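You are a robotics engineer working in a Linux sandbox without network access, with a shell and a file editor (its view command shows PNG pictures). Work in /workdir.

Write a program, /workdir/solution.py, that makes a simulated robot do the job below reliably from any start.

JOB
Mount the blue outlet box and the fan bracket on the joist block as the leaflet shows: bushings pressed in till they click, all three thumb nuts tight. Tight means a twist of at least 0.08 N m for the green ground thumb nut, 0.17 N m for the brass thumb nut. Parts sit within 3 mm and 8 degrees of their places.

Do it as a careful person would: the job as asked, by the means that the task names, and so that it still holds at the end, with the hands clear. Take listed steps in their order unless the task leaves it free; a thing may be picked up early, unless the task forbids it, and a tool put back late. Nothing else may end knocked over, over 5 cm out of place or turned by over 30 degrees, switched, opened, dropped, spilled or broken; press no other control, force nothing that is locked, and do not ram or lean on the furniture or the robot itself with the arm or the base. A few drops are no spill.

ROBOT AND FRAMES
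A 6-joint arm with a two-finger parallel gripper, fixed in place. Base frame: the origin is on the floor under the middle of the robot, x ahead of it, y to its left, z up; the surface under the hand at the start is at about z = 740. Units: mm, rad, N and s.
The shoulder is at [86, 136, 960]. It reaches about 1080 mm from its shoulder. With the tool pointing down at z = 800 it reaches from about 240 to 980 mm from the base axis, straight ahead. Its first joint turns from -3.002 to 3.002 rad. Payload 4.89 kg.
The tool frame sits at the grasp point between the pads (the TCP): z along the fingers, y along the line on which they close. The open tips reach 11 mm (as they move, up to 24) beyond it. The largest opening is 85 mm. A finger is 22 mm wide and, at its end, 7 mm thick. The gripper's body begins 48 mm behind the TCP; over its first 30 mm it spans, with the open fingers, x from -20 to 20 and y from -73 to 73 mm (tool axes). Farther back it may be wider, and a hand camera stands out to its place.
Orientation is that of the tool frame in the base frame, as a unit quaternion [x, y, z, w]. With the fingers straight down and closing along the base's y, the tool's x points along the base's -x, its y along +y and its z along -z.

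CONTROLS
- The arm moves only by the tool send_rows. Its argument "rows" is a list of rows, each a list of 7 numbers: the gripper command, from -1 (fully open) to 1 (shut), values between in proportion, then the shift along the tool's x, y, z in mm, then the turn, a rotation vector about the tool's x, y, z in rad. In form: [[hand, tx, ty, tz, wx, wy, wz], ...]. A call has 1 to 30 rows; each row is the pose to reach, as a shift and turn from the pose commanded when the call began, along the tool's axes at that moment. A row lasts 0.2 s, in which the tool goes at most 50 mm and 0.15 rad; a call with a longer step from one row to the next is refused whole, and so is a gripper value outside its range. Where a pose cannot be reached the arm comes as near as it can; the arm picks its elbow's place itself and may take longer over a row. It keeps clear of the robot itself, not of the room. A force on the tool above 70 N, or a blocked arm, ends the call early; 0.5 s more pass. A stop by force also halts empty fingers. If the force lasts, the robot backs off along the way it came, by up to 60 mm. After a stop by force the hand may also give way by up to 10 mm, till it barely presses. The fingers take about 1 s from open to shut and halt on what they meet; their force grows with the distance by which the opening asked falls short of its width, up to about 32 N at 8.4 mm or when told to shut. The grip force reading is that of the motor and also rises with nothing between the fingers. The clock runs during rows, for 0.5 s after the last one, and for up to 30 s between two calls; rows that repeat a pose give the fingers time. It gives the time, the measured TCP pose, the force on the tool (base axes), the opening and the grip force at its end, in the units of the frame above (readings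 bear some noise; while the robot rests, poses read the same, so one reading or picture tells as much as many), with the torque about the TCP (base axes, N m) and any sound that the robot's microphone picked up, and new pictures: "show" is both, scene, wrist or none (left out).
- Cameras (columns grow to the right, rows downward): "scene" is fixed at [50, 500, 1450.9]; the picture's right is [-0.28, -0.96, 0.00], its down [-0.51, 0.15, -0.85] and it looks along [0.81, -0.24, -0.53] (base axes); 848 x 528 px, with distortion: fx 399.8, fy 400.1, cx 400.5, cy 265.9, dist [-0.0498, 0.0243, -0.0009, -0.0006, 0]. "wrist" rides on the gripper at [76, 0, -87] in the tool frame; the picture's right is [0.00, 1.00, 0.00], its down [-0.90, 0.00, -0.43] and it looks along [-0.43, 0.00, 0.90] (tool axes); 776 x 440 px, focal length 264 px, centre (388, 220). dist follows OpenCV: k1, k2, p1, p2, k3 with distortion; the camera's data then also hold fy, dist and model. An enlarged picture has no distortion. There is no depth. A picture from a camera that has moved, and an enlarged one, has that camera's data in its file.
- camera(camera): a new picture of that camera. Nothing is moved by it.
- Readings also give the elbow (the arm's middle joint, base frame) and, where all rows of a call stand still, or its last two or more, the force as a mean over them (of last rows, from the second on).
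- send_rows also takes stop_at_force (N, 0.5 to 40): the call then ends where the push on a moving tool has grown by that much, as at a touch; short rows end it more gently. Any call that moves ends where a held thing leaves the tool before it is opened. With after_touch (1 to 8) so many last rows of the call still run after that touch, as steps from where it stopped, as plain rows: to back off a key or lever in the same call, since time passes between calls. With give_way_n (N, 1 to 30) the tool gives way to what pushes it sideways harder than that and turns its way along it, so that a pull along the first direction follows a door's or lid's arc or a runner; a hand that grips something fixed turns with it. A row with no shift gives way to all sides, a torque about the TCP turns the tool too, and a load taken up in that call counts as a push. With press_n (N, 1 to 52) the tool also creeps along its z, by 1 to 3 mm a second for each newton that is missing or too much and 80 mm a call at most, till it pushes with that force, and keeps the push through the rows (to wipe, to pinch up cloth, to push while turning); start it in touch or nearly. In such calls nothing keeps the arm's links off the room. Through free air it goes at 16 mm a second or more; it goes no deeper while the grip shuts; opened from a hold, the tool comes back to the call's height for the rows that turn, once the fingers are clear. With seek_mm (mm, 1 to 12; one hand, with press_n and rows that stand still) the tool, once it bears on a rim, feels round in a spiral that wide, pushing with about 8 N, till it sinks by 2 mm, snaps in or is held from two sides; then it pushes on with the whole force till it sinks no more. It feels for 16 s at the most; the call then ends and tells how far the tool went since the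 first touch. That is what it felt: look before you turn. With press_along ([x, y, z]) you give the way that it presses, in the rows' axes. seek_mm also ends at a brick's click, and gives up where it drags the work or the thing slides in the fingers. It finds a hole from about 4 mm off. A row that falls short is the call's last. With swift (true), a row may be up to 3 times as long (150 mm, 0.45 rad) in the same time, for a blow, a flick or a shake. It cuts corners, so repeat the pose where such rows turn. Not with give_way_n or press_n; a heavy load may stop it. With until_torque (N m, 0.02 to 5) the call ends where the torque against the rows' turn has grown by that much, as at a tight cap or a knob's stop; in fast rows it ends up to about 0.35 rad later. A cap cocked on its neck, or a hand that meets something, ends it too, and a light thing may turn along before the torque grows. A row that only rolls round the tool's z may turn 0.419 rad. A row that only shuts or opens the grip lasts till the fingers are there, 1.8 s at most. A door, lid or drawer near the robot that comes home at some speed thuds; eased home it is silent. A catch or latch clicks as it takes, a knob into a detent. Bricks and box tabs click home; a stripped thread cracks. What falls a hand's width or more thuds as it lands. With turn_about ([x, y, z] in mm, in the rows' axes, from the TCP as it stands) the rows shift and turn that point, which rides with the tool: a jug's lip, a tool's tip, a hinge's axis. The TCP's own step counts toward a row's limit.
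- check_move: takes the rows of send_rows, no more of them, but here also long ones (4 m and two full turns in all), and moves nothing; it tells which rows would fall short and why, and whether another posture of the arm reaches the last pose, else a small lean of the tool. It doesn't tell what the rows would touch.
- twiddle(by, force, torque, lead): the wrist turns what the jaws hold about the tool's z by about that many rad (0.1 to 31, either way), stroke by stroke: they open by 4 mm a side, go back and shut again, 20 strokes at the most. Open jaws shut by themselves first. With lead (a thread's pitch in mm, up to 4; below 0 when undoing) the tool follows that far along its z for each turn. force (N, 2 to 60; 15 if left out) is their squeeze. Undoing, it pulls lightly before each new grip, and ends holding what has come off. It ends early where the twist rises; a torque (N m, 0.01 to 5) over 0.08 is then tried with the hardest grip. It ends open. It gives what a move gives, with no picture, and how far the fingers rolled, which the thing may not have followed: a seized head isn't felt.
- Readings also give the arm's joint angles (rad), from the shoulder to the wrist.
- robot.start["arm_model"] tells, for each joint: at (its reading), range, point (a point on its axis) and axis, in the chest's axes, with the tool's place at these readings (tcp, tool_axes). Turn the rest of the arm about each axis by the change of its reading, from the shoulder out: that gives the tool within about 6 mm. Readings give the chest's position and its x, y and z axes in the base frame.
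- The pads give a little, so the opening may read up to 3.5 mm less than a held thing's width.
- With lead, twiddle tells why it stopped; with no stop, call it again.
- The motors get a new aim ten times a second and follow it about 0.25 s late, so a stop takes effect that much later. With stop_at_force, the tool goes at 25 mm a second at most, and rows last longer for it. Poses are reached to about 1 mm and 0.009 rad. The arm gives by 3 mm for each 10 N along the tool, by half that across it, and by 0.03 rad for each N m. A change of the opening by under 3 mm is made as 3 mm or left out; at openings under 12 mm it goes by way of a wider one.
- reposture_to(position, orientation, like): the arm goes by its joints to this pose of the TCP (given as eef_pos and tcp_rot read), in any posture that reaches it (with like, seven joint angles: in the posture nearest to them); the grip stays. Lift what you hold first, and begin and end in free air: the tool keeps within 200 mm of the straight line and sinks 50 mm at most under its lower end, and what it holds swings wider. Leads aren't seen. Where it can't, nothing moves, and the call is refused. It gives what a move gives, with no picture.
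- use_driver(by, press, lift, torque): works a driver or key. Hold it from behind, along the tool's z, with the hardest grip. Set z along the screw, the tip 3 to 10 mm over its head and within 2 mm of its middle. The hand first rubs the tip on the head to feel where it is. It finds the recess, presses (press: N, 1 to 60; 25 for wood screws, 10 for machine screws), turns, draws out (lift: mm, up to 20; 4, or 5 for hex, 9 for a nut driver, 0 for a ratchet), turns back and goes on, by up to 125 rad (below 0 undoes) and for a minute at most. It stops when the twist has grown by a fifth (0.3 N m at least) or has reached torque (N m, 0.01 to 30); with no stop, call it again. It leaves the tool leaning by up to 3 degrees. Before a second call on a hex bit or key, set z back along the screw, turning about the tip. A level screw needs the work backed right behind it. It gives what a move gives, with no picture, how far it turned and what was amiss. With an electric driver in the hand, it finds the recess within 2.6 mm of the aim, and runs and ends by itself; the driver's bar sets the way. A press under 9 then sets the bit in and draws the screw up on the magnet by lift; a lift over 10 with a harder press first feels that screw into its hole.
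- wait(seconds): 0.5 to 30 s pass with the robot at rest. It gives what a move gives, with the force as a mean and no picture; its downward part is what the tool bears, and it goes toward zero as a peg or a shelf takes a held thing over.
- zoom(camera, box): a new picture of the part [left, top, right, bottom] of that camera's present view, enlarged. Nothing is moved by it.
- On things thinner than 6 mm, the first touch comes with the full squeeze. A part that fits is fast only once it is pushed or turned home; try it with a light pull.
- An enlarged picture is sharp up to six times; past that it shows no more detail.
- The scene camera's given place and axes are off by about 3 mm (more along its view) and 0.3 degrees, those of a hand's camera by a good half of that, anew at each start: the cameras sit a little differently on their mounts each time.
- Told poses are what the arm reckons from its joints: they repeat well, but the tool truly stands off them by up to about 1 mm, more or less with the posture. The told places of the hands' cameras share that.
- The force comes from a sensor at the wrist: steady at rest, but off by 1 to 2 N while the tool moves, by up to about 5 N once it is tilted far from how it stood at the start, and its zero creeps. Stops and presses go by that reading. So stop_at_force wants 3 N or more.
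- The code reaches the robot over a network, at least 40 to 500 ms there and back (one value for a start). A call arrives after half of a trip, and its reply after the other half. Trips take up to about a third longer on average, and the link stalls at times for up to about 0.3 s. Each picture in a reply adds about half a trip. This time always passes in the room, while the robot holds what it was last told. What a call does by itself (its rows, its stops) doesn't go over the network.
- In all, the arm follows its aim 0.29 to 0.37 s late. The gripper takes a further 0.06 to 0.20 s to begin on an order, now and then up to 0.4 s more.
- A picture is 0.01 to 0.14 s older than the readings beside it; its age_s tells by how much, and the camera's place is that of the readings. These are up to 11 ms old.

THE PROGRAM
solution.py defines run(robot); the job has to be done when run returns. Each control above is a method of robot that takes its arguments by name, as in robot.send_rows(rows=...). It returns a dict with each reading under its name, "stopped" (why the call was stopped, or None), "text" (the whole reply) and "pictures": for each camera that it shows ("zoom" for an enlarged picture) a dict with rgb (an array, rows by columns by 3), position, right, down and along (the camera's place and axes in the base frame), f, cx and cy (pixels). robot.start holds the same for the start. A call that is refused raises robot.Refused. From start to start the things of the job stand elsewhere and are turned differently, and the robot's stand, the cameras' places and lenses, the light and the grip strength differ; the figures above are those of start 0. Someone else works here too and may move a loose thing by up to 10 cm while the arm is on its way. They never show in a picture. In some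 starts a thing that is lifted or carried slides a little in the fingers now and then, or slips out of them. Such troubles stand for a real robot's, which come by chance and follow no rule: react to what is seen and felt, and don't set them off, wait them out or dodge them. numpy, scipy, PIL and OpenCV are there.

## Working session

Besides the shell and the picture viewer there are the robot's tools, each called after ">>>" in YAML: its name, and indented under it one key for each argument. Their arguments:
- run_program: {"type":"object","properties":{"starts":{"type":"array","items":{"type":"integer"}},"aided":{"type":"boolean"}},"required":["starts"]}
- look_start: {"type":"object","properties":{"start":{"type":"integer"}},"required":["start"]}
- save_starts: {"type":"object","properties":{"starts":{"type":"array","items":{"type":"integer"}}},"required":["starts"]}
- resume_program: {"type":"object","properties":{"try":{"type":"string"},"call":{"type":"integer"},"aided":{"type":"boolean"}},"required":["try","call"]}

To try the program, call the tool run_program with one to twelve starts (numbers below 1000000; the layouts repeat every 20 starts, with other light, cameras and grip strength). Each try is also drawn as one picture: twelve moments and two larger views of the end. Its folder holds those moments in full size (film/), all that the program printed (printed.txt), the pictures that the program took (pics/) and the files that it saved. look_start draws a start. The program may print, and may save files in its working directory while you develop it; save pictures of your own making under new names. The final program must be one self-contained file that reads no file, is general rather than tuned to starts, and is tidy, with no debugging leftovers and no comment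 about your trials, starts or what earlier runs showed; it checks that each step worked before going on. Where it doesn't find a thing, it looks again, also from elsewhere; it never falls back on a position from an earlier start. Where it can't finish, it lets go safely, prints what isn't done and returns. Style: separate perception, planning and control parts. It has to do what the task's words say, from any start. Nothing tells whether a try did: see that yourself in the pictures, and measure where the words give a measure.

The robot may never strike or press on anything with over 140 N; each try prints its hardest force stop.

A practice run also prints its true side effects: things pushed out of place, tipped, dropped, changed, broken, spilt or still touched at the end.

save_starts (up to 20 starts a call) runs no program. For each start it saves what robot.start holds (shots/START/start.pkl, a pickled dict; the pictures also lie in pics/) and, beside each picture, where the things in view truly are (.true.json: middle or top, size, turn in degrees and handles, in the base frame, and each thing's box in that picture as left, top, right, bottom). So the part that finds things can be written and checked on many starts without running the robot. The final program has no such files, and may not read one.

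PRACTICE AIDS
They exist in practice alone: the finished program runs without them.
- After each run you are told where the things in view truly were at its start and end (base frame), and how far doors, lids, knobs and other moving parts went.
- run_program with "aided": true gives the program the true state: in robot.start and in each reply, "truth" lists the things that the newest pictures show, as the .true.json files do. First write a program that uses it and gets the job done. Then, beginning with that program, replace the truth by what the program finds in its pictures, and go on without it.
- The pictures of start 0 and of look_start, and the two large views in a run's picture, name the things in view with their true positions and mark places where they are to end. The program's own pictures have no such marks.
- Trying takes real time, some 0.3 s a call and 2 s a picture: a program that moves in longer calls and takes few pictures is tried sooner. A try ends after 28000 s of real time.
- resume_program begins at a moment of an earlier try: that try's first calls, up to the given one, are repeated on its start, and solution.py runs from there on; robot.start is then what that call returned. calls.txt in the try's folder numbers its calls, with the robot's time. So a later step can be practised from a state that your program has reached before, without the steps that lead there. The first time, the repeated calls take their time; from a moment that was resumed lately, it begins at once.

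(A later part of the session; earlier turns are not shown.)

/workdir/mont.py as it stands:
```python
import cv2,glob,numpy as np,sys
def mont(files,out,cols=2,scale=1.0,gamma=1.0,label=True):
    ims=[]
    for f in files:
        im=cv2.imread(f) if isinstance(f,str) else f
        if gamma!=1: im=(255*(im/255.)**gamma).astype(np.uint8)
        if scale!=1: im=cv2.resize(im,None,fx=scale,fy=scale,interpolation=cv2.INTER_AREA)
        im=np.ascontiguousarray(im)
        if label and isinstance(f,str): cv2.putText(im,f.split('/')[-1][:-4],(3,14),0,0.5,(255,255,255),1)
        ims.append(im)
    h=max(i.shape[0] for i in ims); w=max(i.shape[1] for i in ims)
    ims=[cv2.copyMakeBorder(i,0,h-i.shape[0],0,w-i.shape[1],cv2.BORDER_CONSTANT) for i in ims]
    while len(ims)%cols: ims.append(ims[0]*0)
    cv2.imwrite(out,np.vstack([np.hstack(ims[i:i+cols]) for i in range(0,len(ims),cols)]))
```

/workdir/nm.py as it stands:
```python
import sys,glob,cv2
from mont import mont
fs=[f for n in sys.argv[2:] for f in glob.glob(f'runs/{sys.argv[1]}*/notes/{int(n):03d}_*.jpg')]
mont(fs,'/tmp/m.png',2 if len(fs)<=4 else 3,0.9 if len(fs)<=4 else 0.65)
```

```bash
cd /workdir; cat src/c_vision.py; cat tails/common.py tails/wrap.py tails/res.py tails/full.py; cat build.py
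```

```text
# ======================================================================================
# Perception: pictures and model fitting
# ======================================================================================

Body = namedtuple('Body', 'shape pose')
Fit = namedtuple('Fit', 'pose support merit')


class View:
    """A picture of the hand camera, with the camera's pose and what hides things in it."""

    def __init__(self, picture, tcp, mount, opening):
        axes = np.array([picture[name] for name in ('right', 'down', 'along')], float).T
        self.tool = pose(Rotation.from_matrix(axes).as_matrix() @ CAMERA_MOUNT[:3, :3].T, tcp)
        self.pose = self.tool @ mount
        self.hand = Body(fingers(round(opening)), self.tool)
        self.rgb = np.asarray(picture['rgb'], np.float32)
        self.f, self.centre = picture['f'], np.array([picture['cx'], picture['cy']]) - 0.5
        self.size = np.array(self.rgb.shape[1::-1])
        self.screens = []
        self.slopes = {}

    @property
    def eye(self):
        return self.pose[:3, 3]

    def project(self, points):
        local = carry(inverse(self.pose), points)
        return self.centre + self.f * local[..., :2] / np.maximum(local[..., 2:], 1e-3)

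    def ray(self, pixels):
        flat = (np.asarray(pixels, float) - self.centre) / self.f
        return unit(np.concatenate([flat, np.ones_like(flat[..., :1])], -1)) @ self.pose[:3, :3].T

    def on_plane(self, pixels, z):
        rays = self.ray(pixels)
        return self.eye + rays * (z - self.eye[2]) / rays[..., 2:]

    def holds(self, pixels, margin=0):
        return ((pixels >= margin) & (pixels <= self.size - 1 - margin)).all(-1)

    def scale_at(self, point):
        """Pixels per mm at a point."""
        return self.f / carry(inverse(self.pose), point)[2]

    def gradient(self, blur):
        """The colour gradient along columns and rows, in units of the picture's grain."""
        if blur not in self.slopes:
            smooth = cv2.GaussianBlur(self.rgb, (0, 0), blur)
            gx, gy = (cv2.Sobel(smooth, cv2.CV_32F, *order) for order in ((1, 0), (0, 1)))
            grain = np.percentile(np.sqrt((gx * gx + gy * gy).sum(2))[::3, ::3], 40) + 1.0
            self.slopes[blur] = gx / np.float32(grain), gy / np.float32(grain)
        return self.slopes[blur]

    def directions(self, shrink):
        """The edges' doubled direction as (cos, sin) in a shrunk picture; 0 where it is plain."""
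        if ('directions', shrink) not in self.slopes:
            small = cv2.GaussianBlur(shrunk(self.rgb, shrink), (0, 0), 0.7)
            gx, gy = (cv2.Sobel(small, cv2.CV_32F, *order) for order in ((1, 0), (0, 1)))
            xx, yy, xy = (gx * gx).sum(2), (gy * gy).sum(2), (gx * gy).sum(2)
            grain = 9 * np.percentile(xx + yy, 40) + 400
            field = np.dstack([xx - yy, 2 * xy]) / (xx + yy + grain)[..., None]
            self.slopes['directions', shrink] = cv2.GaussianBlur(field, (0, 0), 0.7)
        return self.slopes['directions', shrink]

    def clear_of_hand(self):
        """A mask of the pixels that the robot's own fingers do not cover."""
        mask = np.zeros(self.rgb.shape[:2], np.uint8)
        for piece in self.hand.shape.solids:
            points = carry(self.tool, np.vstack([curve[0] for curve in piece.curves(3)]))
            ahead = points[(points - self.eye) @ self.pose[:3, 2] > 8]
            cv2.fillConvexPoly(mask, cv2.convexHull(self.project(ahead).astype(np.int32)), 1)
        return ndimage.distance_transform_edt(mask == 0) > self.f / 22

    def screened(self, points):
        hidden = np.zeros(len(points), bool)
        for shape, place in [self.hand] + self.screens:
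            back = inverse(place)
            hidden[~hidden] = shape.hides(carry(back, points[~hidden]), carry(back, self.eye))
        return hidden


def shrunk(image, factor):
    return cv2.resize(image.astype(np.float32), None, fx=factor, fy=factor,
                      interpolation=cv2.INTER_AREA)


def sample(image, pixels):
    pixels = np.asarray(pixels, np.float32)
    return cv2.remap(image, pixels[..., 0], pixels[..., 1], cv2.INTER_LINEAR,
                     borderMode=cv2.BORDER_REPLICATE)


def visible_edges(view, shape, place):
    points, tangents = shape.edges_from(carry(inverse(place), view.eye))
    world = carry(place, points)
    seen = view.holds(view.project(world), 4)
    seen[seen] = ~view.screened(world[seen])
    return points[seen], tangents[seen]


def draw_edges(view, place, points, tangents):
    """Where edge points fall in the picture, and their normals there."""
    pixels = view.project(carry(place, points))
    along = unit(view.project(carry(place, points + 0.1 * tangents)) - pixels)
    return pixels, np.stack([-along[..., 1], along[..., 0]], -1)


def find_edges(view, pixels, normals, reach):
    """For each point: the offset along its normal to the likeliest edge, and a weight.

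    The soft edges of shadows and of the sheen on round things weigh little.
    """
    steps = np.arange(-np.ceil(reach) - 4, np.ceil(reach) + 4.5)
    grid = pixels[:, None] + steps[:, None] * normals[:, None]
    gx, gy = (sample(image, grid) for image in view.gradient(1.2))
    nx, ny = normals[:, 0, None, None], normals[:, 1, None, None]
    across = np.linalg.norm(gx * nx + gy * ny, axis=-1)
    lengthwise = np.linalg.norm(gx * ny - gy * nx, axis=-1)[:, 4:-4]
    steps, before, here, after = steps[4:-4], across[:, 3:-5], across[:, 4:-4], across[:, 5:-3]
    peak = (here > before) & (here >= after) & (here > 1.8 * lengthwise) & (here > 1.8)
    flank = np.minimum(across[:, :-8], across[:, 8:]) / np.maximum(here, 1e-6)
    weight = peak * here ** 2 / (here ** 2 + 9) * np.clip((0.65 - flank) / 0.3, 0.1, 1)
    best = np.argmax(weight * np.exp(-(steps / reach) ** 2 * 1.5), 1)
    a, b, c = (profile[np.arange(len(best)), best] for profile in (before, here, after))
    offsets = steps[best] + np.clip((c - a) / np.maximum(2 * (2 * b - a - c), 1e-6), -1, 1)
    return offsets, weight[np.arange(len(best)), best]


def edge_equations(view, place, points, tangents, reach):
    """Misfits (px), weights, and their derivatives by the body's and the camera's twist."""
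    pixels, normals = draw_edges(view, place, points, tangents)
    offsets, weights = find_edges(view, pixels, normals, reach)
    relative = inverse(view.pose) @ place
    local = carry(relative, points)
    slope = np.c_[normals, -(normals * local[:, :2]).sum(1) / local[:, 2]] * view.f / local[:, 2:]
    own = slope @ relative[:3, :3]
    weights = weights / (1 + (offsets / (0.35 * reach)) ** 2)
    return (offsets, weights, np.c_[own, np.cross(points, own)],
            -np.c_[slope, np.cross(local, slope)])


def fit_pose(views, shape, place, reach=2.0, spread=(4, 4, 4, 0.2, 0.2, 0.2)):
    """Draws a shape onto the edges in the views, from a guess that is within reach (mm).

    spread tells how far each coordinate may leave the guess, in the shape's frame.
    support is the share of the visible edges that the pictures confirm; merit weighs the
    confirmed edges against the missing ones, to compare two fits of one shape.
    """
    guess, prior = place, np.diag(1 / np.square(spread))
    scales = [view.scale_at(carry(place, shape.middle)) for view in views]
    for step, share in enumerate((1, 1, 0.7, 0.5, 0.35, 0.25, 0.15, 0.1, 0, 0)):
        if step in (0, 3, 7):
            edges = [visible_edges(view, shape, place) for view in views]
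        matrix, vector = prior.copy(), -prior @ untwist(inverse(guess) @ place)
        confirmed = 0.0
        for view, scale, (points, tangents) in zip(views, scales, edges):
            if len(points):
                pixels = max(2.5, 0.25 * scale, share * reach * scale)
                offsets, weights, slopes, _ = edge_equations(view, place, points, tangents, pixels)
                matrix += slopes.T * weights @ slopes / pixels ** 2
                vector += slopes.T * weights @ offsets / pixels ** 2
                confirmed += np.minimum(2 * weights, 1).sum()
        place = place @ twist(np.linalg.solve(matrix, vector))
    count = sum(len(points) for points, _ in edges)
    return Fit(place, confirmed / max(count, 30), confirmed - 0.45 * count)


def slide(view, shape, guess, radius, normal=Z):
    """Slides a guess across the picture, within a plane, to where its edges match best."""
    middle = carry(guess, shape.middle)
    scale = view.scale_at(middle)
    shrink = min(1.0, 1 / round(max(1, 2 * scale * shape.radius ** 0.6 / 7)) * 2)
    points, tangents = shape.edges_from(carry(inverse(guess), view.eye))
    pixels, normals = draw_edges(view, guess, points, tangents)
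    doubled = np.c_[normals[:, 0] ** 2 - normals[:, 1] ** 2, 2 * normals[:, 0] * normals[:, 1]]
    span = int(np.ceil(radius * scale * shrink))
    field = np.pad(view.directions(shrink), ((2 * span + 1,) * 2, (2 * span + 1,) * 2, (0, 0)))
    corners = np.round((pixels + 0.5) * shrink - 0.5).astype(int) + span + 1
    corners = np.clip(corners, 0, np.array(field.shape[1::-1]) - 2 * span - 1)
    windows = np.lib.stride_tricks.sliding_window_view(field, (2 * span + 1,) * 2, (0, 1))
    scores = np.tensordot(doubled, windows[corners[:, 1], corners[:, 0]], 2)
    row, column = np.unravel_index(np.argmax(scores), scores.shape)
    ray = view.ray(view.project(middle) + (np.array([column, row]) - span) / shrink)
    moved = view.eye + ray * ((middle - view.eye) @ normal) / (ray @ normal)
    return scores[row, column] - 0.12 * len(points), shift(moved - middle) @ guess


def nudge(view, shape, place, radius):
    """A lying part's pose, shifted over the ground to where most of its edges show sharply."""
    points, tangents = visible_edges(view, shape, place)
    along = unit(place[:3, 2] * (1, 1, 0))
    steps = np.arange(-radius, radius + 0.1, 1.5)
    offsets = np.array([a * along + b * np.cross(Z, along) for a in steps for b in steps])
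    reach = max(2.5, view.scale_at(place[:3, 3]))

    def score(guess):
        return np.minimum(2 * edge_equations(view, guess, points, tangents, reach)[1], 1).sum()

    return max((shift(offset) @ place for offset in offsets), key=score) if len(points) else place


def rock(view, shape, score, place, normal):
    """Turns a match about its own axes, in ever smaller steps, while that improves it."""
    for angle in np.array([8, 4, 2]) * DEG:
        for axis, sign in product((Z, X, Y), (1, -1)):
            turned = place @ shift(shape.middle) @ turn(sign * angle * axis) @ shift(-shape.middle)
            score, place = max((score, place), slide(view, shape, turned, 6, normal),
                               key=lambda match: match[0])
    return place


def search(views, shape, guesses, radius, normal=Z, keep=4):
    """Fits of the most promising guesses, the best first. The first view leads."""
    matches = sorted((slide(views[0], shape, guess, radius, normal) for guess in guesses),
                     key=lambda match: -match[0])[:keep]
    fits = []
    for score, place in matches:
        if shape.radius > 40:
            place = rock(views[0], shape, score, place, normal)
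        fit = fit_pose(views[:1], shape, place, 1.2 + shape.radius / 40, (6, 6, 6, 0.3, 0.3, 0.3))
        fits.append(fit_pose(views, shape, fit.pose, 1.5))
    return sorted(fits, key=lambda fit: -fit.merit)


def calibrate(views, shape, place):
    """The camera's true place on the hand, and the pose of the fixed shape in the views."""
    correction = np.eye(4)
    prior = np.diag(np.r_[np.zeros(6), 1 / np.square([2, 2, 2, 0.004, 0.004, 0.004])])
    edges = [visible_edges(view, shape, place) for view in views]
    for reach in (18, 18, 14, 10, 8, 6, 4, 4, 3, 3, 3):
        matrix, vector = prior.copy(), -prior @ np.r_[np.zeros(6), untwist(correction)]
        for view, (points, tangents) in zip(views, edges):
            offsets, weights, own, lens = edge_equations(view, place, points, tangents, reach)
            slopes = np.c_[own, lens]
            matrix += slopes.T * weights @ slopes / reach ** 2
            vector += slopes.T * weights @ offsets / reach ** 2
        change = np.linalg.solve(matrix, vector)
        place, correction = place @ twist(change[:6]), correction @ twist(change[6:])
        for view in views:
            view.pose = view.tool @ CAMERA_MOUNT @ correction
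    return CAMERA_MOUNT @ correction, place
import pickle, time, os, traceback
np.set_printoptions(precision=2,suppress=True,linewidth=200)
class Spy:
    def __init__(s,r,n=0):
        s.r=r; s.start=r.start; s.Refused=r.Refused; s.n=n; s.pics=0; s.loud=False
    def __getattr__(s,name):
        f=getattr(s.r,name)
        def call(**k):
            out=f(**k); s.n+=1
            if name in('zoom','camera'): s.pics+=1
            elif s.loud or out.get('stopped') or name!='send_rows' or 'heard' in out['text'].lower():
                extra=[l for l in out['text'].split('\n') if not l.startswith(('time_s','eef_pos','tcp_rot','force:','torque:','opening','finger_force','joint','elbow','chest'))]
                print(f"   [{s.n}] {name}",{a:b for a,b in k.items() if a!='rows'},len(k.get('rows',())),'p',out['eef_pos'],'F',out['force'],'T',out['torque'],'o',out['opening'],out['finger_force'],' | '.join(e[:110] for e in extra))
            return out
        return call
def pack(v): return dict(rgb=v.rgb.astype('u1'),tool=v.tool,pose=v.pose,f=v.f,centre=v.centre,opening=v.opening)
_init=View.__init__
def _init2(self,picture,tcp,mount,opening):
    _init(self,picture,tcp,mount,opening); self.opening=opening
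View.__init__=_init2
KINDS={k.name:k for k in LARGE+SMALL}
def unpack(d):
    v=View.__new__(View); v.rgb=d['rgb'].astype(np.float32); v.tool=d['tool']; v.pose=d['pose']; v.f=d['f']; v.centre=d['centre']; v.opening=d['opening']
    v.size=np.array(v.rgb.shape[1::-1]); v.screens=[]; v.slopes={}; v.hand=Body(fingers(round(d['opening'])),v.tool); return v
def save(F,spy,name,**more):
    B=F.bench; T=lambda L:[(t.kind.name,t.pose,t.sureness) for t in L]
    if not os.path.exists('base.pkl'): pickle.dump(dict(start=spy.start,wide=[pack(v) for v in F.wide_views],room=B.room,heights=B.heights),open('base.pkl','wb'))
    pickle.dump(dict(mount=F.arm.mount,block=B.block,grey=B.grey,loose=T(B.loose),mounted=T(B.mounted),aim=F.arm.aim,asked=F.arm.asked,n=spy.n,
        load=F.load and (B.loose.index(F.load.thing),F.load.grip),**more),open(f'state_{name}.pkl','wb'))
    print(f'## saved {name} at call {spy.n}, pics {spy.pics}, t={F.arm.reply["time_s"]}')
def restore(robot,folder,name):
    b=pickle.load(open(f'/workdir/runs/{folder}/base.pkl','rb')); s=pickle.load(open(f'/workdir/runs/{folder}/state_{name}.pkl','rb'))
    spy=Spy(robot,s['n']); spy.start=b['start']; F=Fitter(spy); F.arm.reply=robot.start
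    F.arm.mount,F.arm.aim,F.arm.asked=s['mount'],s['aim'],s['asked']; F.bench=B=Bench(s['block']); B.grey,B.room,B.heights=s['grey'],b['room'],b.get('heights')
    F.planner=Planner(F.kinematics,B); F.wide_views=[unpack(d) for d in b['wide']]
    B.loose,B.mounted=([Thing(KINDS[n],p,u) for n,p,u in s[k]] for k in('loose','mounted'))
    if s['load']: F.load=Load(B.loose[s['load'][0]],s['load'][1],B.loose[s['load'][0]].kind.width)
    return F,spy,s
def brief(P): return f"{P[:3,3].round(2)} T{tilt_of(P)/DEG:.1f} Y{heading(P[:3,0])/DEG:.1f}"
NOTE=[0]
def note(tag,view,shape,place):
    """saves an overlay and the view"""
    im=(255*(view.rgb[:,:,::-1]/255.)**0.75).astype('u1').copy(); p,t=visible_edges(view,shape,place)
    if len(p):
        px,n=draw_edges(view,place,p,t); o,w=find_edges(view,px,n,4)
        for q,ww,oo in zip(px,w,o): cv2.circle(im,tuple(int(x) for x in np.round(q*16)),20,(0,255,255) if ww>0.2 and abs(oo)<2 else (255,0,255),-1,cv2.LINE_AA,4)
    NOTE[0]+=1; os.makedirs('notes',exist_ok=True); name=f'notes/{NOTE[0]:03d}_{tag}'
    cv2.imwrite(name+'.jpg',im)
    names={id(v):k for k,v in globals().items() if isinstance(v,Shape)}
    pickle.dump(dict(pack(view),place=place,shape=names[id(shape)],screens=[(names[id(s)],P) for s,P in view.screens]),open(name+'.pkl','wb'))
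    return NOTE[0]
def short(kind): return kind.name.split()[-1] if 'nut' not in kind.name else kind.name.split()[0]
_tri=triangulate
def triangulate(views,kind,guesses,bench):
    t=_tri(views,kind,guesses,bench)
    print('  inspect',[note('inspect_'+short(kind),v,kind.shape,t.pose) for v in views],kind.name,t.middle.round(1),brief(t.pose),f'sure {t.sureness:.2f} hover {bench.hover(carry(t.pose,kind.shape.points)):.1f}','guesses',[round(tilt_of(g)/DEG) for g in guesses]); return t
_held=held_part
def held_part(view,kind,grip):
    f=_held(view,kind,grip); free=inverse(view.tool)@fit_pose([view],kind.shape,view.tool@f.pose,1.0).pose
    print('  held',note('held_'+short(kind),view,kind.shape,view.tool@f.pose),f.pose[:3,3],'was',grip[:3,3],'rot',untwist(inverse(grip)@f.pose)[3:]/DEG,f'sup {f.support:.2f}','free',free[:3,3],untwist(inverse(grip)@free)[3:]/DEG,'open',view.opening); return f
_cands=candidates
def candidates(views,kind,bench,at_block=False):
    if at_block: print('  at block',[note('atblock',v,BLOCK,bench.block) for v in views])
    for t in _cands(views,kind,bench,at_block):
        print('  cand',t.kind.name,t.middle.round(),f'T{tilt_of(t.pose)/DEG:.0f} {t.sureness:.2f}'); yield t
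_cal=calibrate
def calibrate(views,shape,place):
    m,p=_cal(views,shape,place); print('  calib',untwist(inverse(CAMERA_MOUNT)@m)*[1,1,1,1e3,1e3,1e3],brief(p),np.array([support_of(v,shape,p) for v in views]))
    return m,p
_lt=Fitter.look_twice
def _look_twice(F,*a,**k): F.last_views=_lt(F,*a,**k); return F.last_views
Fitter.look_twice=_look_twice
_cp=Fitter.check_placed
def _check_placed(F,step):
    thing,seat,_=F.placed; m=_cp(F,step); P=seat if m is None else seat@m; shape=step.kind.shape
    print('  check',[note('check_'+short(thing.kind),v,shape,P) for v in F.last_views],'NONE' if m is None else brief(m),f'sup {fit_pose(F.last_views,shape,P,1.0).support:.2f}','in block',(inverse(F.bench.block)@P)[:3,3])
    return m
Fitter.check_placed=_check_placed
_fb=Fitter.follow_block
def _follow_block(F):
    old=F.bench.block; _fb(F); B=F.bench
    for v in F.last_views: v.screens=[t.body for t in B.mounted]
    print('  block',[note('block',v,BLOCK,B.block) for v in F.last_views],brief(inverse(old)@B.block),f'sup {fit_pose(F.last_views,BLOCK,B.block,1.0).support:.2f}','box',B.mounted and brief(inverse(B.block)@B.mounted[0].pose))
Fitter.follow_block=_follow_block
_drift=drift_of
def drift_of(view,body):
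    d=_drift(view,body); P=body.pose if d is None else shift(d)@body.pose; print('  drift',note('drift',view,body.shape,P),d,f'sup {support_of(view,body.shape,P):.2f}'); return d
_ho=Fitter.height_over_seat
def _height(F):
    h=_ho(F); seat=F.placed.seat
    if abs(h-_height.last)>0.01: print(f'  height {h:.2f} lateral',((F.arm.pose@F.load.grip)-seat)[:2,3])
    _height.last=h; return h
_height.last=0; Fitter.height_over_seat=_height

def wrap_method(name,before=None,after=None):
    old=getattr(Fitter,name)
    def new(F,*a,**k):
        if before: before(F,*a,**k)
        out=old(F,*a,**k)
        if after: after(F,out,*a,**k)
        return out
    setattr(Fitter,name,new)
T0=time.time(); COUNT={'scan':0}
def _scanned(F,out,*a,**k):
    COUNT['scan']+=1; pickle.dump(dict(wide=[pack(v) for v in out[0]],close=[pack(v) for v in out[1]],args=(a,k)),open(f"scan{COUNT['scan']}.pkl",'wb')); print('  scan',COUNT['scan'],a,k)
wrap_method('scan',after=_scanned)
wrap_method('survey',after=lambda F,out:save(F,F.arm.robot,'survey'))
wrap_method('carry_out',before=lambda F,step:print('=====',len(F.bench.mounted),step.kind.name,f'real {time.time()-T0:.0f}s'),after=lambda F,out,step:save(F,F.arm.robot,f'step{len(F.bench.mounted)-1}'))
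wrap_method('set_down',before=lambda F:print('  set_down',F.arm.robot.n),after=lambda F,out:print('  set down done',F.arm.robot.n))
_grasp=Planner.grasp
def _grasp2(P,thing,seats):
    g=_grasp(P,thing,seats); print(f'  grasp lean {tilt_of(-inverse(g.part)@g.tool)/DEG:.0f} tilt {tilt_of(-g.tool)/DEG:.0f} facing {heading(-g.tool[:3,0])/DEG:.0f} open {g.width:.1f}+{g.spare} probe {g.probe} at',g.tool[:3,3]); return g
Planner.grasp=_grasp2
def go_on(F):
    for step in STEPS[len(F.bench.mounted):]: F.carry_out(step)
    F.stand_back(); print('ALL DONE')


def run(robot):
    F,spy,s=restore(robot,'040_start138','step1'); spy.n=348; A=F.arm; spy.loud=True
    print(robot.start['text'][:900])
    A.aim=A.pose; A.asked=19.2
    start=shift(-0.7*Z)@A.aim
    for g in (shift(1.1,0,-3)@start, shift(0,0,40)@start, shift(0,0,80)@start):
        try: A.move(g,8)
        except Trouble as e: print(e)
        print('miss',untwist(inverse(g)@A.pose), A.reply['text'][-300:])

def run(robot):
    run0(Spy(robot))
"""python3 build.py [tail.py]: solution.py from src/, with a dev tail after it"""
import glob,sys
src=''.join(open(f).read() for f in sorted(glob.glob('/workdir/src/[a-z]_*.py')))
if len(sys.argv)>1: src=src.replace('def run(robot)','def run0(robot)')+'\n\n'+open('/workdir/tails/common.py').read()+open('/workdir/tails/wrap.py').read()+open('/workdir/tails/'+sys.argv[1]).read()
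compile(src,'solution.py','exec')
open('/workdir/solution.py','w').write(src)
print(len(src.splitlines()),'lines')
```

```bash
cd /workdir; cat src/d_survey.py
```

```text
# ======================================================================================
# Perception: finding the board, the parts and the obstacles
# ======================================================================================

TALLEST_THING = 290


def tint(rgb):
    """A colour without its brightness: how much red and green exceed blue, in logarithms."""
    return np.log((rgb[..., :2] + 4) / (rgb[..., 2:] + 4))


def board_guesses(views, table, count=3):
    """Likely bench frames: where a grey board's outline stands out from the wooden table."""
    cell, half = 8.0, 200
    grid = np.stack(np.meshgrid(*[np.arange(-half, half) * cell] * 2, indexing='ij'), -1)
    points = np.dstack([grid, np.full(grid.shape[:2], table + BOARD_TOP - TABLE_TOP)])
    total, weight = np.zeros((2, *grid.shape[:2]), np.float32)
    for view in views:
        pixels = view.project(points)
        clear = sample(view.clear_of_hand().astype(np.float32), pixels) > 0.99
        near = (300 / np.linalg.norm(points - view.eye, axis=-1)) ** 6 * clear * view.holds(pixels)
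        total += near * tint(sample(cv2.blur(view.rgb, (3, 3)), pixels))[..., 0]
        weight += near
    seen = (weight > 1e-4).astype(np.float32)
    wood = total / np.maximum(weight, 1e-9)
    nearby, share = (cv2.GaussianBlur(image, (0, 0), 8) for image in (wood * seen, seen))
    contrast = np.clip(wood - nearby / (share + 1e-6), -0.15, 0.15) * seen
    patch = grid[half - 55:half + 56, half - 55:half + 56]
    matches = []
    for angle in np.arange(0, 360, 4) * DEG:
        x, y = np.moveaxis(patch @ turn(angle * Z)[:2, :2], -1, 0)
        rim = np.maximum(np.abs(x - 25) - 120, np.abs(y) - 360)
        block = np.maximum(np.abs(x) - 68, np.abs(y) - 95)
        template = np.sign(rim) * (np.abs(rim) < 36) + 1.0 * (block < -10)
        scores = cv2.filter2D(contrast, -1, template.astype(np.float32))
        scores[grid @ turn(angle * Z)[:2, 0] < 200] = 0
        spot = np.unravel_index(np.argmax(scores), scores.shape)
        matches.append((scores[spot], shift(*grid[spot], table - TABLE_TOP) @ turn(angle * Z)))
    frames = []
    for _, frame in sorted(matches, key=lambda match: -match[0]):
        if all(length(frame[:3, 3] - other[:3, 3]) > 60 for other in frames):
            frames.append(frame)
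    return frames[:count]


def pixel_grid(view):
    return np.stack(np.meshgrid(*(np.arange(n) for n in view.size)), -1)


def board_rim(local):
    """The distance of bench points from the board's outline, below 0 inside it."""
    return np.maximum(np.abs(local[..., 0] - 25) - 120, np.abs(local[..., 1]) - 360)


def silhouette(view, bodies, growth=0):
    """A mask of the pixels within the bodies' outlines, grown by about so many mm."""
    mask = np.zeros(view.rgb.shape[:2], np.uint8)
    for shape, place in bodies:
        scale = 1 + growth / shape.radius
        points = carry(place, shape.middle + (shape.points - shape.middle) * scale)
        if ((points - view.eye) @ view.pose[:3, 2]).min() > 10:
            cv2.fillConvexPoly(mask, cv2.convexHull(view.project(points).astype(np.int32)), 1)
    return mask > 0


def bare_ground(view, bench):
    """A mask of the pixels that show only the table, the board and the kit."""
    pixels = pixel_grid(view)
    usable = view.clear_of_hand() & (view.ray(pixels)[..., 2] < -0.3)
    local = carry(inverse(bench.frame), view.on_plane(pixels, bench.table))
    rim = board_rim(local)
    smooth = cv2.GaussianBlur(view.rgb, (0, 0), 1.2)
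    light, tints = np.log(smooth.mean(2) + 10), tint(smooth)
    layers = np.dstack([light, 1.5 * tints])
    steep = np.sqrt(sum(np.gradient(layers, axis=axis) ** 2 for axis in (0, 1)).sum(2))
    bare = usable & (rim < 8)
    border = usable & (rim > 10) & (rim < 60) & (local[..., 0] < 150)
    if border.sum() > 200:
        woody = ((np.linalg.norm(tints - np.median(tints[border], axis=0), axis=-1) < 0.2)
                 & (light > np.median(light[border]) - 0.7) & (steep < 0.05))
        labels, count = ndimage.label(ndimage.binary_opening(usable & woody))
        in_front = np.bincount(labels[local[..., 0] < 130], minlength=count + 1) > 1200
        bare |= ndimage.binary_dilation(in_front[labels] & (labels > 0), iterations=2)
    bare |= silhouette(view, bench.standing(), 8)
    disc = cv2.getStructuringElement(cv2.MORPH_ELLIPSE, (13, 13))
    return usable & (cv2.morphologyEx(bare.astype(np.uint8), cv2.MORPH_CLOSE, disc) > 0)


def obstacle_heights(views, bench):
    """How high things may rise over the table: no ray to bare ground passes through them.

    What cannot be seen through is taken to rise away from the robot no more steeply than a
    propped leaflet, and a wall is taken to stand where the table ends.
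    """
    cells = np.stack(np.meshgrid(*(np.arange(n) + 0.5 for n in bench.CELLS[:2]), indexing='ij'), -1)
    local = bench.CORNER + np.dstack([cells, 0 * cells[..., 0]]) * bench.CELL
    ground = carry(bench.frame, local)
    levels = np.arange(0, TALLEST_THING, bench.CELL)
    taken = np.ones((*ground.shape[:2], len(levels)), bool)
    for view in views:
        bare = np.pad(bare_ground(view, bench), 1).astype(np.float32)
        for index, level in enumerate(levels):
            taken[..., index] &= sample(bare, view.project(ground + level * Z) + 1) < 0.9
    table = ~taken[..., 0]
    rows = np.flatnonzero(table.mean(1) > 0.25)
    heights = np.zeros(table.shape)
    for row in range(rows[0] + 2, rows[-1] + 1):
        cap = np.maximum(heights[row - 1] + 2.2 * bench.CELL, 50)
        heights[row] = ((levels + bench.CELL) * (taken[row] & (levels < cap[:, None]))).max(1)
        heights[row] = np.minimum(heights[row], cap)
    heights[rows[-1] + 1:] = np.inf
    return heights


def board_grey(views, bench):
    """The board's colour in the pictures, against which other colours are judged."""
    points = carry(bench.frame, [(x, y, BOARD_TOP) for x in range(-80, 140, 20)
                                 for y in range(-340, 350, 20) if abs(y) > 130])
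    colours = []
    for view in views:
        pixels = view.project(points)
        clear = sample(view.clear_of_hand().astype(np.float32), pixels[None])[0] > 0.9
        colours.append(sample(view.rgb, pixels[None])[0][clear & view.holds(pixels)])
    return np.median(np.vstack(colours), axis=0)


def looks(colour, rgb, grey):
    """Which pixels may show a thing of the named colour."""
    red, green = np.moveaxis(tint(rgb) - tint(grey), -1, 0)
    neutral = (red > -0.3) & (np.abs(red - 1.3 * green) < 0.25)
    return {'red': red - green > 0.55,
            'green': (green - red > 0.25) & (green > 0.25),
            'blue': (red < -0.3) & (green < -0.15),
            'brass': (red > 0.75) & (green > 0.5) & (red - green < 0.55),
            'white': neutral & (red < 0.35),
            'steel': neutral & (red < 0.7),
            'black': neutral & (red < 0.6)}[colour]


def block_silhouette(view, bench, growth):
    """A mask of the pixels within the outlines of the block's wood and of the box on it."""
    boxes = [thing.body for thing in bench.mounted[:1]]
    return silhouette(view, [Body(WOOD, bench.block)] + boxes, growth)


def contrasts(view, bench, span):
    """How much lighter each pixel is than the ground around it, and how different in tint.

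    Whatever has no colour stands out fully from the block and the box.
    """
    if ('contrasts', span) not in view.slopes:
        scale = view.scale_at(view.on_plane(view.size / 2, bench.table))
        shrink = min(1.0, 21 / (scale * span))
        pixels, back = pixel_grid(view), inverse(bench.frame)
        top, foot = (board_rim(carry(back, view.on_plane(pixels, bench.table + z))) for z in (9, 0))
        clear = view.clear_of_hand() & ~(block_silhouette(view, bench, 2)
                                         | silhouette(view, [Body(BLOCK_FOOT, bench.block)], 2))
        smooth = cv2.GaussianBlur(view.rgb, (0, 0), 0.8)
        light, colour = np.zeros((2, *top.shape), np.float32) + [[[np.inf]]]
        board, table = top < -2, np.minimum(top, foot) > 2
        for own, other in ((board, table), (table, board)):
            unknown = shrunk(own & clear, shrink) < 0.99
            if not unknown.all():
                nearest = ndimage.distance_transform_edt(unknown, None, False, True)
                filled = shrunk(view.rgb, shrink)[tuple(nearest)].astype(np.uint8)
                ground = cv2.resize(cv2.medianBlur(filled, 21).astype(np.float32), tuple(view.size))
                lighter = np.log((smooth.mean(2) + 8) / (ground.mean(2) + 8))
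                unlike = np.linalg.norm(tint(smooth) - tint(ground), axis=-1)
                better = ~other & (np.hypot(lighter, unlike) < np.hypot(light, colour))
                light[better], colour[better] = lighter[better], unlike[better]
        light[~board & ~table] = np.maximum(light[~board & ~table], 0)
        light, colour = np.where(clear & np.isfinite([light, colour]), [light, colour], 0)
        view.slopes['contrasts', span] = light, colour + block_silhouette(view, bench, -1)
    return view.slopes['contrasts', span]


def evidence_of(view, kind, bench):
    """From 0 to 1, how much each pixel stands out from the ground in a part's colour."""
    coloured = looks(kind.colour, cv2.GaussianBlur(view.rgb, (0, 0), 0.8), bench.grey)
    if kind.colour in ('blue', 'red', 'green', 'brass'):
        return coloured.astype(np.float32)
    light, colour = contrasts(view, bench, 200 if kind in LARGE else 80)
    shade = {'black': 1.3, 'steel': 0.6, 'white': 0.0}[kind.colour]
    contrast = np.hypot(np.maximum(light * (kind.colour != 'black'), -shade * light), colour)
    return (coloured * np.clip(contrast / 0.15 - 1, 0, 1)).astype(np.float32)


def circle(radius, z=0.0, angles=np.arange(0, 360, 30) * DEG):
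    return np.c_[radius * np.cos(angles), radius * np.sin(angles), z + 0 * angles]


def bore_darkness(view, bench):
    """For each pixel, how much darker it is than all of a spacer's top around it would be."""
    light = np.log(cv2.GaussianBlur(view.rgb, (0, 0), 0.8).mean(2) + 10)
    tops = view.on_plane(pixel_grid(view)[::2, ::2], bench.table + 40)
    ring = np.min([sample(light, view.project(tops + offset)) for offset in circle(5.5)], axis=0)
    return cv2.resize(ring, tuple(view.size)) - cv2.dilate(light, np.ones((5, 5)))


def sightings(view, kind, bench, at_block):
    """(strength, point) of the spots that may be a part of a kind, beside or at the block."""
    scale = view.scale_at(view.on_plane(view.size / 2, bench.table))
    built = [thing.kind.shape for thing in bench.mounted if thing.kind in LARGE]
    ignored = [PEGS] + ([BLOCK, BLOCK_FOOT] + built) * at_block
    known = [body for body in view.screens if body.shape not in ignored]
    free = view.clear_of_hand() & ~silhouette(view, known, 2)
    spread, height = kind.shape.radius * scale / 3, kind.shape.middle[2]
    cues = [(cv2.GaussianBlur(evidence_of(view, kind, bench) * free, (0, 0), spread), 0.15, height)]
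    if kind is STEEL_SPACER:
        cues.append((bore_darkness(view, bench) * free * 2, 1.4, 2 * height))
    found = []
    for evidence, least, level in cues:
        peaks = (evidence == ndimage.maximum_filter(evidence, int(4 * spread))) & (evidence > least)
        for strength, ray in zip(evidence[peaks], view.ray(np.argwhere(peaks)[:, ::-1])):
            if ray[2] < -0.5:
                point = bench.hit(view.eye, ray) + ray * level / ray[2] + (height - level) * Z
                if kind in LARGE or bench.room_gaps(point[None])[0] > -16:
                    found.append((strength * ray[2] ** 2, point))
    return found


# How far a fit may leave its guess, by the way in which the part rests (propped: on its collar).
STANDING, LYING = (5, 5, 0.7, 0.004, 0.004, 0.3), (0.7, 5, 5, 0.3, 0.01, 0.3)
PROPPED = (5, 5, 5, 0.3, 0.02, 0.3)
LEANING, FALLEN = (5, 5, 5, 0.2, 0.2, 0.3), (6, 6, 6, 0.3, 0.3, 0.3)


def postures(kind, may_lean):
    """(rotation, spread) for the ways in which a part can rest."""
    if kind in LARGE:
        return [(turn(angle * DEG * Z), LEANING if may_lean else STANDING)
                for angle in range(0, 180 if kind is OUTLET_BOX else 360, 10)]
    ways = [(turn(side * np.pi * X), STANDING) for side in range(2 - kind.flips)]
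    tilts = [(90, 15, LYING)] * (kind is not WIDE_WASHER)
    if not kind.flips:
        collar, rim = kind.shape.solids[:2]
        tilts.append((np.arctan2(rim.z0, rim.r0 - collar.r0) / DEG, 15, PROPPED))
    if may_lean:
        leans = (20, 40) + (75,) * (kind is not WIDE_WASHER) + (110, 135, 160) * (not kind.flips)
        tilts += [(tilt, 30, LEANING) for tilt in leans]
    for tilt, step, spread in tilts:
        ways += [(turn(angle * DEG * Z) @ turn(tilt * DEG * Y), spread)
                 for angle in range(0, 180 if kind.flips and tilt == 90 else 360, step)]
    return ways


def fallen_postures(kind):
    """The rotations of a large part that has fallen and leans steeply or lies on its side."""
    if kind is OUTLET_BOX:
        ways = product((25, 50), (0, 45))
    else:
        ways = [*product((25, 50), (0, 45, 90, 135)), (100, 70), (100, 90), (100, 110), (180, 0)]
    return [turn(angle * DEG * Z) @ turn(tilt * DEG * Y) @ turn(roll * DEG * Z)
            for tilt, roll in ways for angle in range(0, 360, 15)]


def rested(view, shape, place, bench):
    """The pose moved along the line of sight until the part bears on what lies under it."""
    sight = carry(place, shape.middle) - view.eye
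    for _ in range(3):
        place = shift(-bench.hover(carry(place, shape.points)) * sight / sight[2]) @ place
    return place


def spacer_look(view, place, bench):
    """From 0 to 1, how well a spacer shows: standing by its dark bore, lying by its streaks."""
    place = right_way_up(STEEL_SPACER, place)
    smooth = cv2.GaussianBlur(view.rgb, (0, 0), 0.8).mean(2)

    def light(rings):
        return np.log(sample(smooth, view.project(carry(place, rings))) + 10)

    if tilt_of(place) < 45 * DEG:
        top, bore = light([circle(5.7, 36), circle(1.5, 36)])
        return float(np.clip((top.min() - bore.max()) / 0.7, 0, 1))
    angles = heading(carry(inverse(place), view.eye)) + np.linspace(-1, 1, 9)
    side = light([circle(7, z, angles) for z in np.arange(3, 34, 2.0)])
    streaks = side.mean(0)
    ends = np.sqrt(((light([circle(7, z, angles) for z in (-3, 39)]) - streaks) ** 2).mean(1))
    marks = (streaks.std() / 0.11, streaks.std() / (2 * side.std(0).mean() + 0.01),
             ends.min() / 0.17, (streaks.max() - np.log(bench.grey.mean() + 10)) / 0.3)
    return float(np.clip(marks, 0, 1).prod())


def stands_out(view, kind, place, bench):
    """From 0 to 1, how well a part's outline holds what shows in its colour, and all of it."""
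    if kind is STEEL_SPACER:
        return spacer_look(view, place, bench)
    evidence, body = evidence_of(view, kind, bench), [Body(kind.shape, place)]
    inside = silhouette(view, body)
    around = silhouette(view, body, 5) & ~silhouette(view, body, 1.5)
    if kind.colour == 'steel':
        around &= contrasts(view, bench, 80)[0] > -0.1
    enough = 0.4 if kind.colour in ('steel', 'black') else 0.7
    filled = min(evidence[inside].sum() / (inside.sum() + 1) / enough, 1)
    share = float(filled * (1 - evidence[around].sum() / (around.sum() + 20)))
    return share ** 0.4 if kind is FAN_BRACKET else share


def recognise(view, kind, point, bench, radius, fallen=()):
    """The likeliest pose of a part within a radius of a point, with how sure that is.

    fallen are rotations to try beside those in which such a part usually rests.
    """
    shape, ray = kind.shape, unit(point - view.eye)
    foot = bench.hit(view.eye, ray)
    may_lean = (abs(board_rim(carry(inverse(bench.frame), point))) < shape.radius + 8
                or gaps(view.screens, point[None], 100)[0] < shape.radius + 2)
    matches = []
    for rotation, spread in postures(kind, may_lean) + [(rotation, FALLEN) for rotation in fallen]:
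        height = foot[2] - carry(rotation, shape.points - shape.middle)[:, 2].min()
        middle = foot + ray * (height - foot[2]) / ray[2]
        guess = shift(middle) @ rotation @ shift(-shape.middle)
        matches.append((*slide(view, shape, guess, radius), spread))
    matches.sort(key=lambda match: -match[0])
    fits = []
    for spread, count in ((STANDING, 2), (LYING, 3), (PROPPED, 3), (LEANING, 3), (FALLEN, 6)):
        for score, place, _ in [match for match in matches if match[2] is spread][:count]:
            if spread in (LEANING, FALLEN):
                place = rock(view, shape, score, place, Z)
            for reach in (1.2 + shape.radius / 40, 1.0):
                fit = fit_pose([view], shape, rested(view, shape, place, bench), reach, spread)
                place = fit.pose
            fits.append((fit, spread))
    if kind is STEEL_SPACER:
        fit, _ = max((pair for pair in fits if pair[1] is LYING), key=lambda pair: pair[0].merit)
        place = nudge(view, shape, fit.pose, 13.5)
        fits.append((fit_pose([view], shape, rested(view, shape, place, bench), 1.0, LYING), LYING))
    elif kind in LARGE:
        fit, spread = max(fits, key=lambda pair: pair[0].merit)
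        twin = fit.pose @ turn(np.pi / (2 if kind is OUTLET_BOX else 1) * Z)
        fits.append((fit_pose([view], shape, twin, 2.0, spread), spread))
    things = []
    for fit, spread in fits:
        place = rested(view, shape, fit.pose, bench)
        sureness = float(fit.support * stands_out(view, kind, fit.pose, bench))
        if length(place[:3, 3] - fit.pose[:3, 3]) > 3 + 0.03 * length(point - view.eye):
            sureness /= 2
        merit = (fit.merit + 20) * sureness * (0.85 if spread is LEANING else 1)
        things.append((merit, Thing(kind, right_way_up(kind, place), sureness)))
    return max(things, key=lambda pair: pair[0])[1]


def crossing(views, points):
    """The point nearest to the lines of sight from each view to its own point."""
    rays = [unit(point - view.eye) for view, point in zip(views, points)]
    across = [np.eye(3) - np.outer(ray, ray) + 1e-4 * np.eye(3) for ray in rays]
    return np.linalg.solve(sum(across), sum(a @ point for a, point in zip(across, points)))


def triangulate(views, kind, guesses, bench):
    """The part's pose that suits all views best, from a guess for each, with how sure that is."""
    shape = kind.shape
    middles = [carry(guess, shape.middle) for guess in guesses]
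    met = [shift(crossing(views, middles) - middle) @ guess
           for guess, middle in zip(guesses, middles)]
    fits = [refit(views, shape, guess) for guess in guesses + met]
    place = right_way_up(kind, max(fits, key=lambda fit: fit.merit).pose)
    if tilt_of(place) < (1.2 if kind in LARGE else 4.5) * DEG:
        middle = shift(carry(place, shape.middle))
        upright = middle @ swing(place[:3, 2], Z) @ inverse(middle) @ place
        place = fit_pose(views, shape, upright, 1.0, (4, 4, 4, 1e-4, 1e-4, 0.2)).pose
    sureness = (min(support_of(view, shape, place) for view in views)
                * np.mean([stands_out(view, kind, place, bench) for view in views]))
    return Thing(kind, place, sureness * (abs(bench.hover(carry(place, shape.points))) < 4))


def support_of(view, shape, place):
    """How well a picture confirms a pose, allowing for the arm's small errors."""
    return fit_pose([view], shape, place, 0.8, (0.3, 0.3, 0.3, 0.005, 0.005, 0.005)).support


def right_way_up(kind, place):
    if kind.flips and place[2, 2] < 0:
        return place @ shift(kind.shape.middle) @ turn(np.pi * X) @ shift(-kind.shape.middle)
    return place


def candidates(views, kind, bench, at_block=False):
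    """Yields what may be a part of a kind in the views; the doubtful ones come last."""
    for view in views:
        view.screens = bench.standing()
    seen = [(*sighting, view) for view in views
            for sighting in sightings(view, kind, bench, at_block)]
    seen.sort(key=lambda sighting: -sighting[0])
    doubtful, size = [], kind.shape.radius
    rounds = [(8, ()), (5, fallen_postures(kind))] if kind in LARGE else [(36, ())]
    for most, fallen in rounds:
        tried = []
        for _, point, view in seen:
            if (len(tried) < most and sum(length(point - old) < size for old in tried) < 3
                    and bench.may_hold(kind, point)):
                tried.append(point)
                thing = recognise(view, kind, point, bench, 0.3 * size + 6, fallen)
                if thing.sureness > 0.55:
                    yield thing
                elif thing.sureness > 0.25:
                    doubtful.append(thing)
    yield from sorted(doubtful, key=lambda thing: -thing.sureness)[:6]


def held_part(view, kind, grip):
    """The fit of a part in the fingers, in the tool frame; it may have slid between the pads."""
    depths = np.arange(0, kind.band[1] - kind.tips + 1, 2.5)
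    guesses = [shift(-depth * Z) @ view.tool @ grip for depth in depths]
    if kind in LARGE:
        fit = held_large_part(view, kind.shape, guesses)
    else:
        fit = held_small_part(view, kind, guesses, grip)
    return fit._replace(pose=inverse(view.tool) @ fit.pose)


def held_large_part(view, shape, guesses):
    """A large part shows well enough to be fitted freely."""
    fits = [fit_pose([view], shape, guess, 1.5) for guess in guesses]
    if max(fit.support for fit in fits) < 0.75:
        fits += search([view], shape, guesses, 6, view.tool[:3, 2])
    for _ in range(2):
        fits.append(refit([view], shape, max(fits, key=lambda fit: fit.merit).pose))
    return max(fits, key=lambda fit: fit.merit)


def held_small_part(view, kind, guesses, grip):
    """A small part stays midway between the pads, and seldom turns about the line between them."""
    shape, tool = kind.shape, view.tool
    fit = max((fit_pose([view], shape, guess, 1.5, (0.35, 0.2, 2, 0.01, 0.01, 0.01))
               for guess in guesses), key=lambda fit: fit.merit)
    if fit.support < 0.75:
        pads = shift(0, 0, tip_reach(kind.width) - 5)
        turned = [tool @ pads @ shift(0, 0, down) @ turn(angle * DEG * Y) @ inverse(pads) @ grip
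                  for down in (-3, 0, 3, 6) for angle in range(-24, 25, 12)]
        matches = sorted((slide(view, shape, guess, 6, tool[:3, 2]) for guess in turned),
                         key=lambda match: -match[0])
        for _, place in matches[:3]:
            aside = ((inverse(tool) @ place)[1, 3] - grip[1, 3]) * tool[:3, 1]
            other = fit_pose([view], shape, shift(-aside) @ place, 1.5,
                             (2, 0.2, 3, 0.01, 0.2, 0.01))
            if other.support > max(fit.support + 0.15, 0.5):
                fit = other
    return fit


def refit(views, shape, place, spread=(4, 4, 4, 0.2, 0.2, 0.2)):
    """Fits a shape whose pose is known to a few mm."""
    return fit_pose(views, shape, fit_pose(views, shape, place, 2.5, spread).pose, 1.0, spread)


def drift_of(view, body):
    """How far sideways a known body shows from where the arm's readings put it; None if gone."""
    fit = fit_pose([view], *body, 1.5, (0.8, 0.8, 0.01, 1e-4, 1e-4, 1e-4))
    return (fit.pose - body.pose)[:3, 3] * (fit.support > 0.4) if fit.support > 0.12 else None
```

```bash
cd /workdir; grep -n "drift\|Trying\|grasp lean 2\|\[78[0-9]\]\|\[79[0-9]\]" runs/042_start156/printed.txt | tail -40; grep -n "drift\|Trying" runs/042_start155/printed.txt | tail -20; sed -n 780,792p runs/042_start156/calls.txt | cut -c1-250
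```

```text
36:  drift 33 [-0.03 -0.1   0.  ] sup 0.96
48:  drift 42 [-0.16 -0.1   0.  ] sup 0.68
63:  drift 51 [-0.07 -0.01  0.  ] sup 0.63
77:Trying again: the move was cut short: (test drop).
100:  drift 79 [-0.14 -0.36  0.  ] sup 0.74
115:Trying again: the move was cut short: (test drop).
129:Trying again: the move was cut short: (test drop).
147:  drift 116 [-0.06  0.06  0.  ] sup 0.91
159:Trying again: the move was cut short: (test drop).
173:  drift 137 [-0.33  0.05 -0.  ] sup 0.93
183:Trying again: the rubber isolator is not in the fingers.
194:Trying again: the move was cut short: (test drop).
202:  drift 164 [-0.24  0.23 -0.  ] sup 0.83
214:Trying again: the move was cut short: (test drop).
222:  drift 182 [-0.38 -0.25 -0.  ] sup 0.83
233:  drift 191 [-0.18 -0.02 -0.  ] sup 0.95
245:  drift 200 [-0.05  0.23  0.  ] sup 0.82
257:Trying again: the move was cut short: (test drop).
262:  grasp lean 20 tilt 20 facing -75 open 22.0+8 probe 5.0 at [ 526.41 -381.97  777.31]
263:   [784] send_rows {'stop_at_force': 3} 10 p [526.6, -382.6, 774.9] F [0.5, 0.1, -0.5] T [0.01, 0.05, 0.01] o 31.3 0.1 stopped in row 10: the force on the tool changed by as much as was asked; the commanded pose now lies on the r
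264:   [786] send_rows {} 3 p [525.6, -382.7, 775.3] F [-0.2, 0.7, 0.2] T [0.01, 0.0, 0.0] o 20.7 42.5 mean force: [-0.59, -0.49, 6.71] | stops so far: 1, the hardest at 70 N | stopped in row 3: the force on the tool passed its limit at 70 N (the readings are from after the stop); the c
267:  drift 218 None sup 0.10
268:Trying again: the place for the wide washer has moved.
270:  drift 220 [ 0. -0. -0.] sup 0.20
281:  drift 229 [-0.43  0.34 -0.  ] sup 0.79
297:Trying again: the move was cut short: (test drop).
305:  drift 247 [-0.34 -0.14 -0.  ] sup 0.79
111:  drift 91 [ 0.32 -0.15  0.  ] sup 0.96
123:Trying again: the move was cut short: (test drop).
131:  drift 109 [0.2  0.11 0.  ] sup 0.92
143:Trying again: the move was cut short: (test drop).
152:Trying again: the move was cut short: (test drop).
160:  drift 136 [0.11 0.03 0.  ] sup 0.81
177:Trying again: the move was cut short: (test drop).
189:  drift 161 [-0.03 -0.01 -0.  ] sup 0.89
201:Trying again: the move was cut short: (test drop).
209:  drift 179 [-0.03 -0.15 -0.  ] sup 0.95
221:Trying again: the move was cut short: (test drop).
229:  drift 197 [-0.11  0.15  0.  ] sup 0.78
241:Trying again: the move was cut short: (test drop).
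250:Trying again: the wide washer is not in the fingers.
256:  drift 220 None sup 0.07
257:Trying again: the place for the wide washer has moved.
266:  drift 227 [ 0. -0. -0.] sup 0.11
278:Trying again: the move was cut short: (test drop).
286:  drift 245 [-0.34  0.05 -0.  ] sup 0.73
304:  drift 256 [ 0.01 -0.25 -0.  ] sup 0.85
780 2036.5 s send_rows
781 2036.6 s zoom
782 2037.9 s send_rows
783 2042.8 s send_rows
784 2045.4 s send_rows
785 2047.6 s send_rows
786 2049.4 s send_rows
787 2052.2 s send_rows
788 2053.3 s send_rows
789 2053.5 s zoom
790 2058.4 s send_rows
791 2058.5 s zoom
792 2060.9 s send_rows
```

```bash
cd /workdir; python3 nm.py 042_start156 217 218 219 220 228 229; sed -n 258,275p runs/042_start156/printed.txt | cut -c1-400
```

```text
  check [208, 209] NONE sup 0.12 in block [-42.  42.  51.]
  inspect [210, 211] wide washer [ 526.6 -382.6  749.3] [ 526.65 -382.59  748.35] T0.0 Y-0.0 sure 0.72 hover -0.1 guesses [0, 0]
  block [212, 213] [0.2  0.16 0.  ] T0.0 Y0.0 sup 0.86 box [-0.55 -0.36  0.55] T0.1 Y1.1
  inspect [214, 215] wide washer [ 526.5 -382.4  749.5] [ 526.53 -382.41  748.5 ] T0.0 Y0.0 sure 0.73 hover 0.0 guesses [0, 0]
  grasp lean 20 tilt 20 facing -75 open 22.0+8 probe 5.0 at [ 526.41 -381.97  777.31]
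   [784] send_rows {'stop_at_force': 3} 10 p [526.6, -382.6, 774.9] F [0.5, 0.1, -0.5] T [0.01, 0.05, 0.01] o 31.3 0.1 stopped in row 10: the force on the tool changed by as much as was asked; the commanded pose now lies on the r
   [786] send_rows {} 3 p [525.6, -382.7, 775.3] F [-0.2, 0.7, 0.2] T [0.01, 0.0, 0.0] o 20.7 42.5 mean force: [-0.59, -0.49, 6.71] | stops so far: 1, the hardest at 70 N | stopped in row 3: the force on the tool passed its limit at 70 N (the readings are from after the stop); the c
  held 216 [-8.65 -0.02 25.41] was [-8.97  0.   25.25] rot [-0.01 -0.07 -0.  ] sup 0.78 free [-8.23 -0.04 24.88] [-0.25  0.89 -0.  ] open 20.7
  held 217 [-8.51 -0.02 25.22] was [-8.65 -0.02 25.41] rot [-0.01  0.06 -0.  ] sup 0.77 free [-8.15 -0.03 24.75] [-0.16  1.28  0.  ] open 20.7
  drift 218 None sup 0.10
Trying again: the place for the wide washer has moved.
  held 219 [-8.47 -0.02 25.16] was [-8.51 -0.02 25.22] rot [-0.01  0.07 -0.  ] sup 0.80 free [-8.17 -0.03 24.77] [-0.21  1.16 -0.  ] open 20.7
  drift 220 [ 0. -0. -0.] sup 0.20
  height 16.48 lateral [-0.05  0.13]
  height 3.88 lateral [ 0.01 -0.08]
  check [221, 222] [ 0.43 -0.23  0.06] T0.4 Y0.0 sup 0.87 in block [-41.65  41.67  51.06]
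## saved step10 at call 803, pics 267, t=2081.7
===== 11 brass thumb nut real 2690s
```

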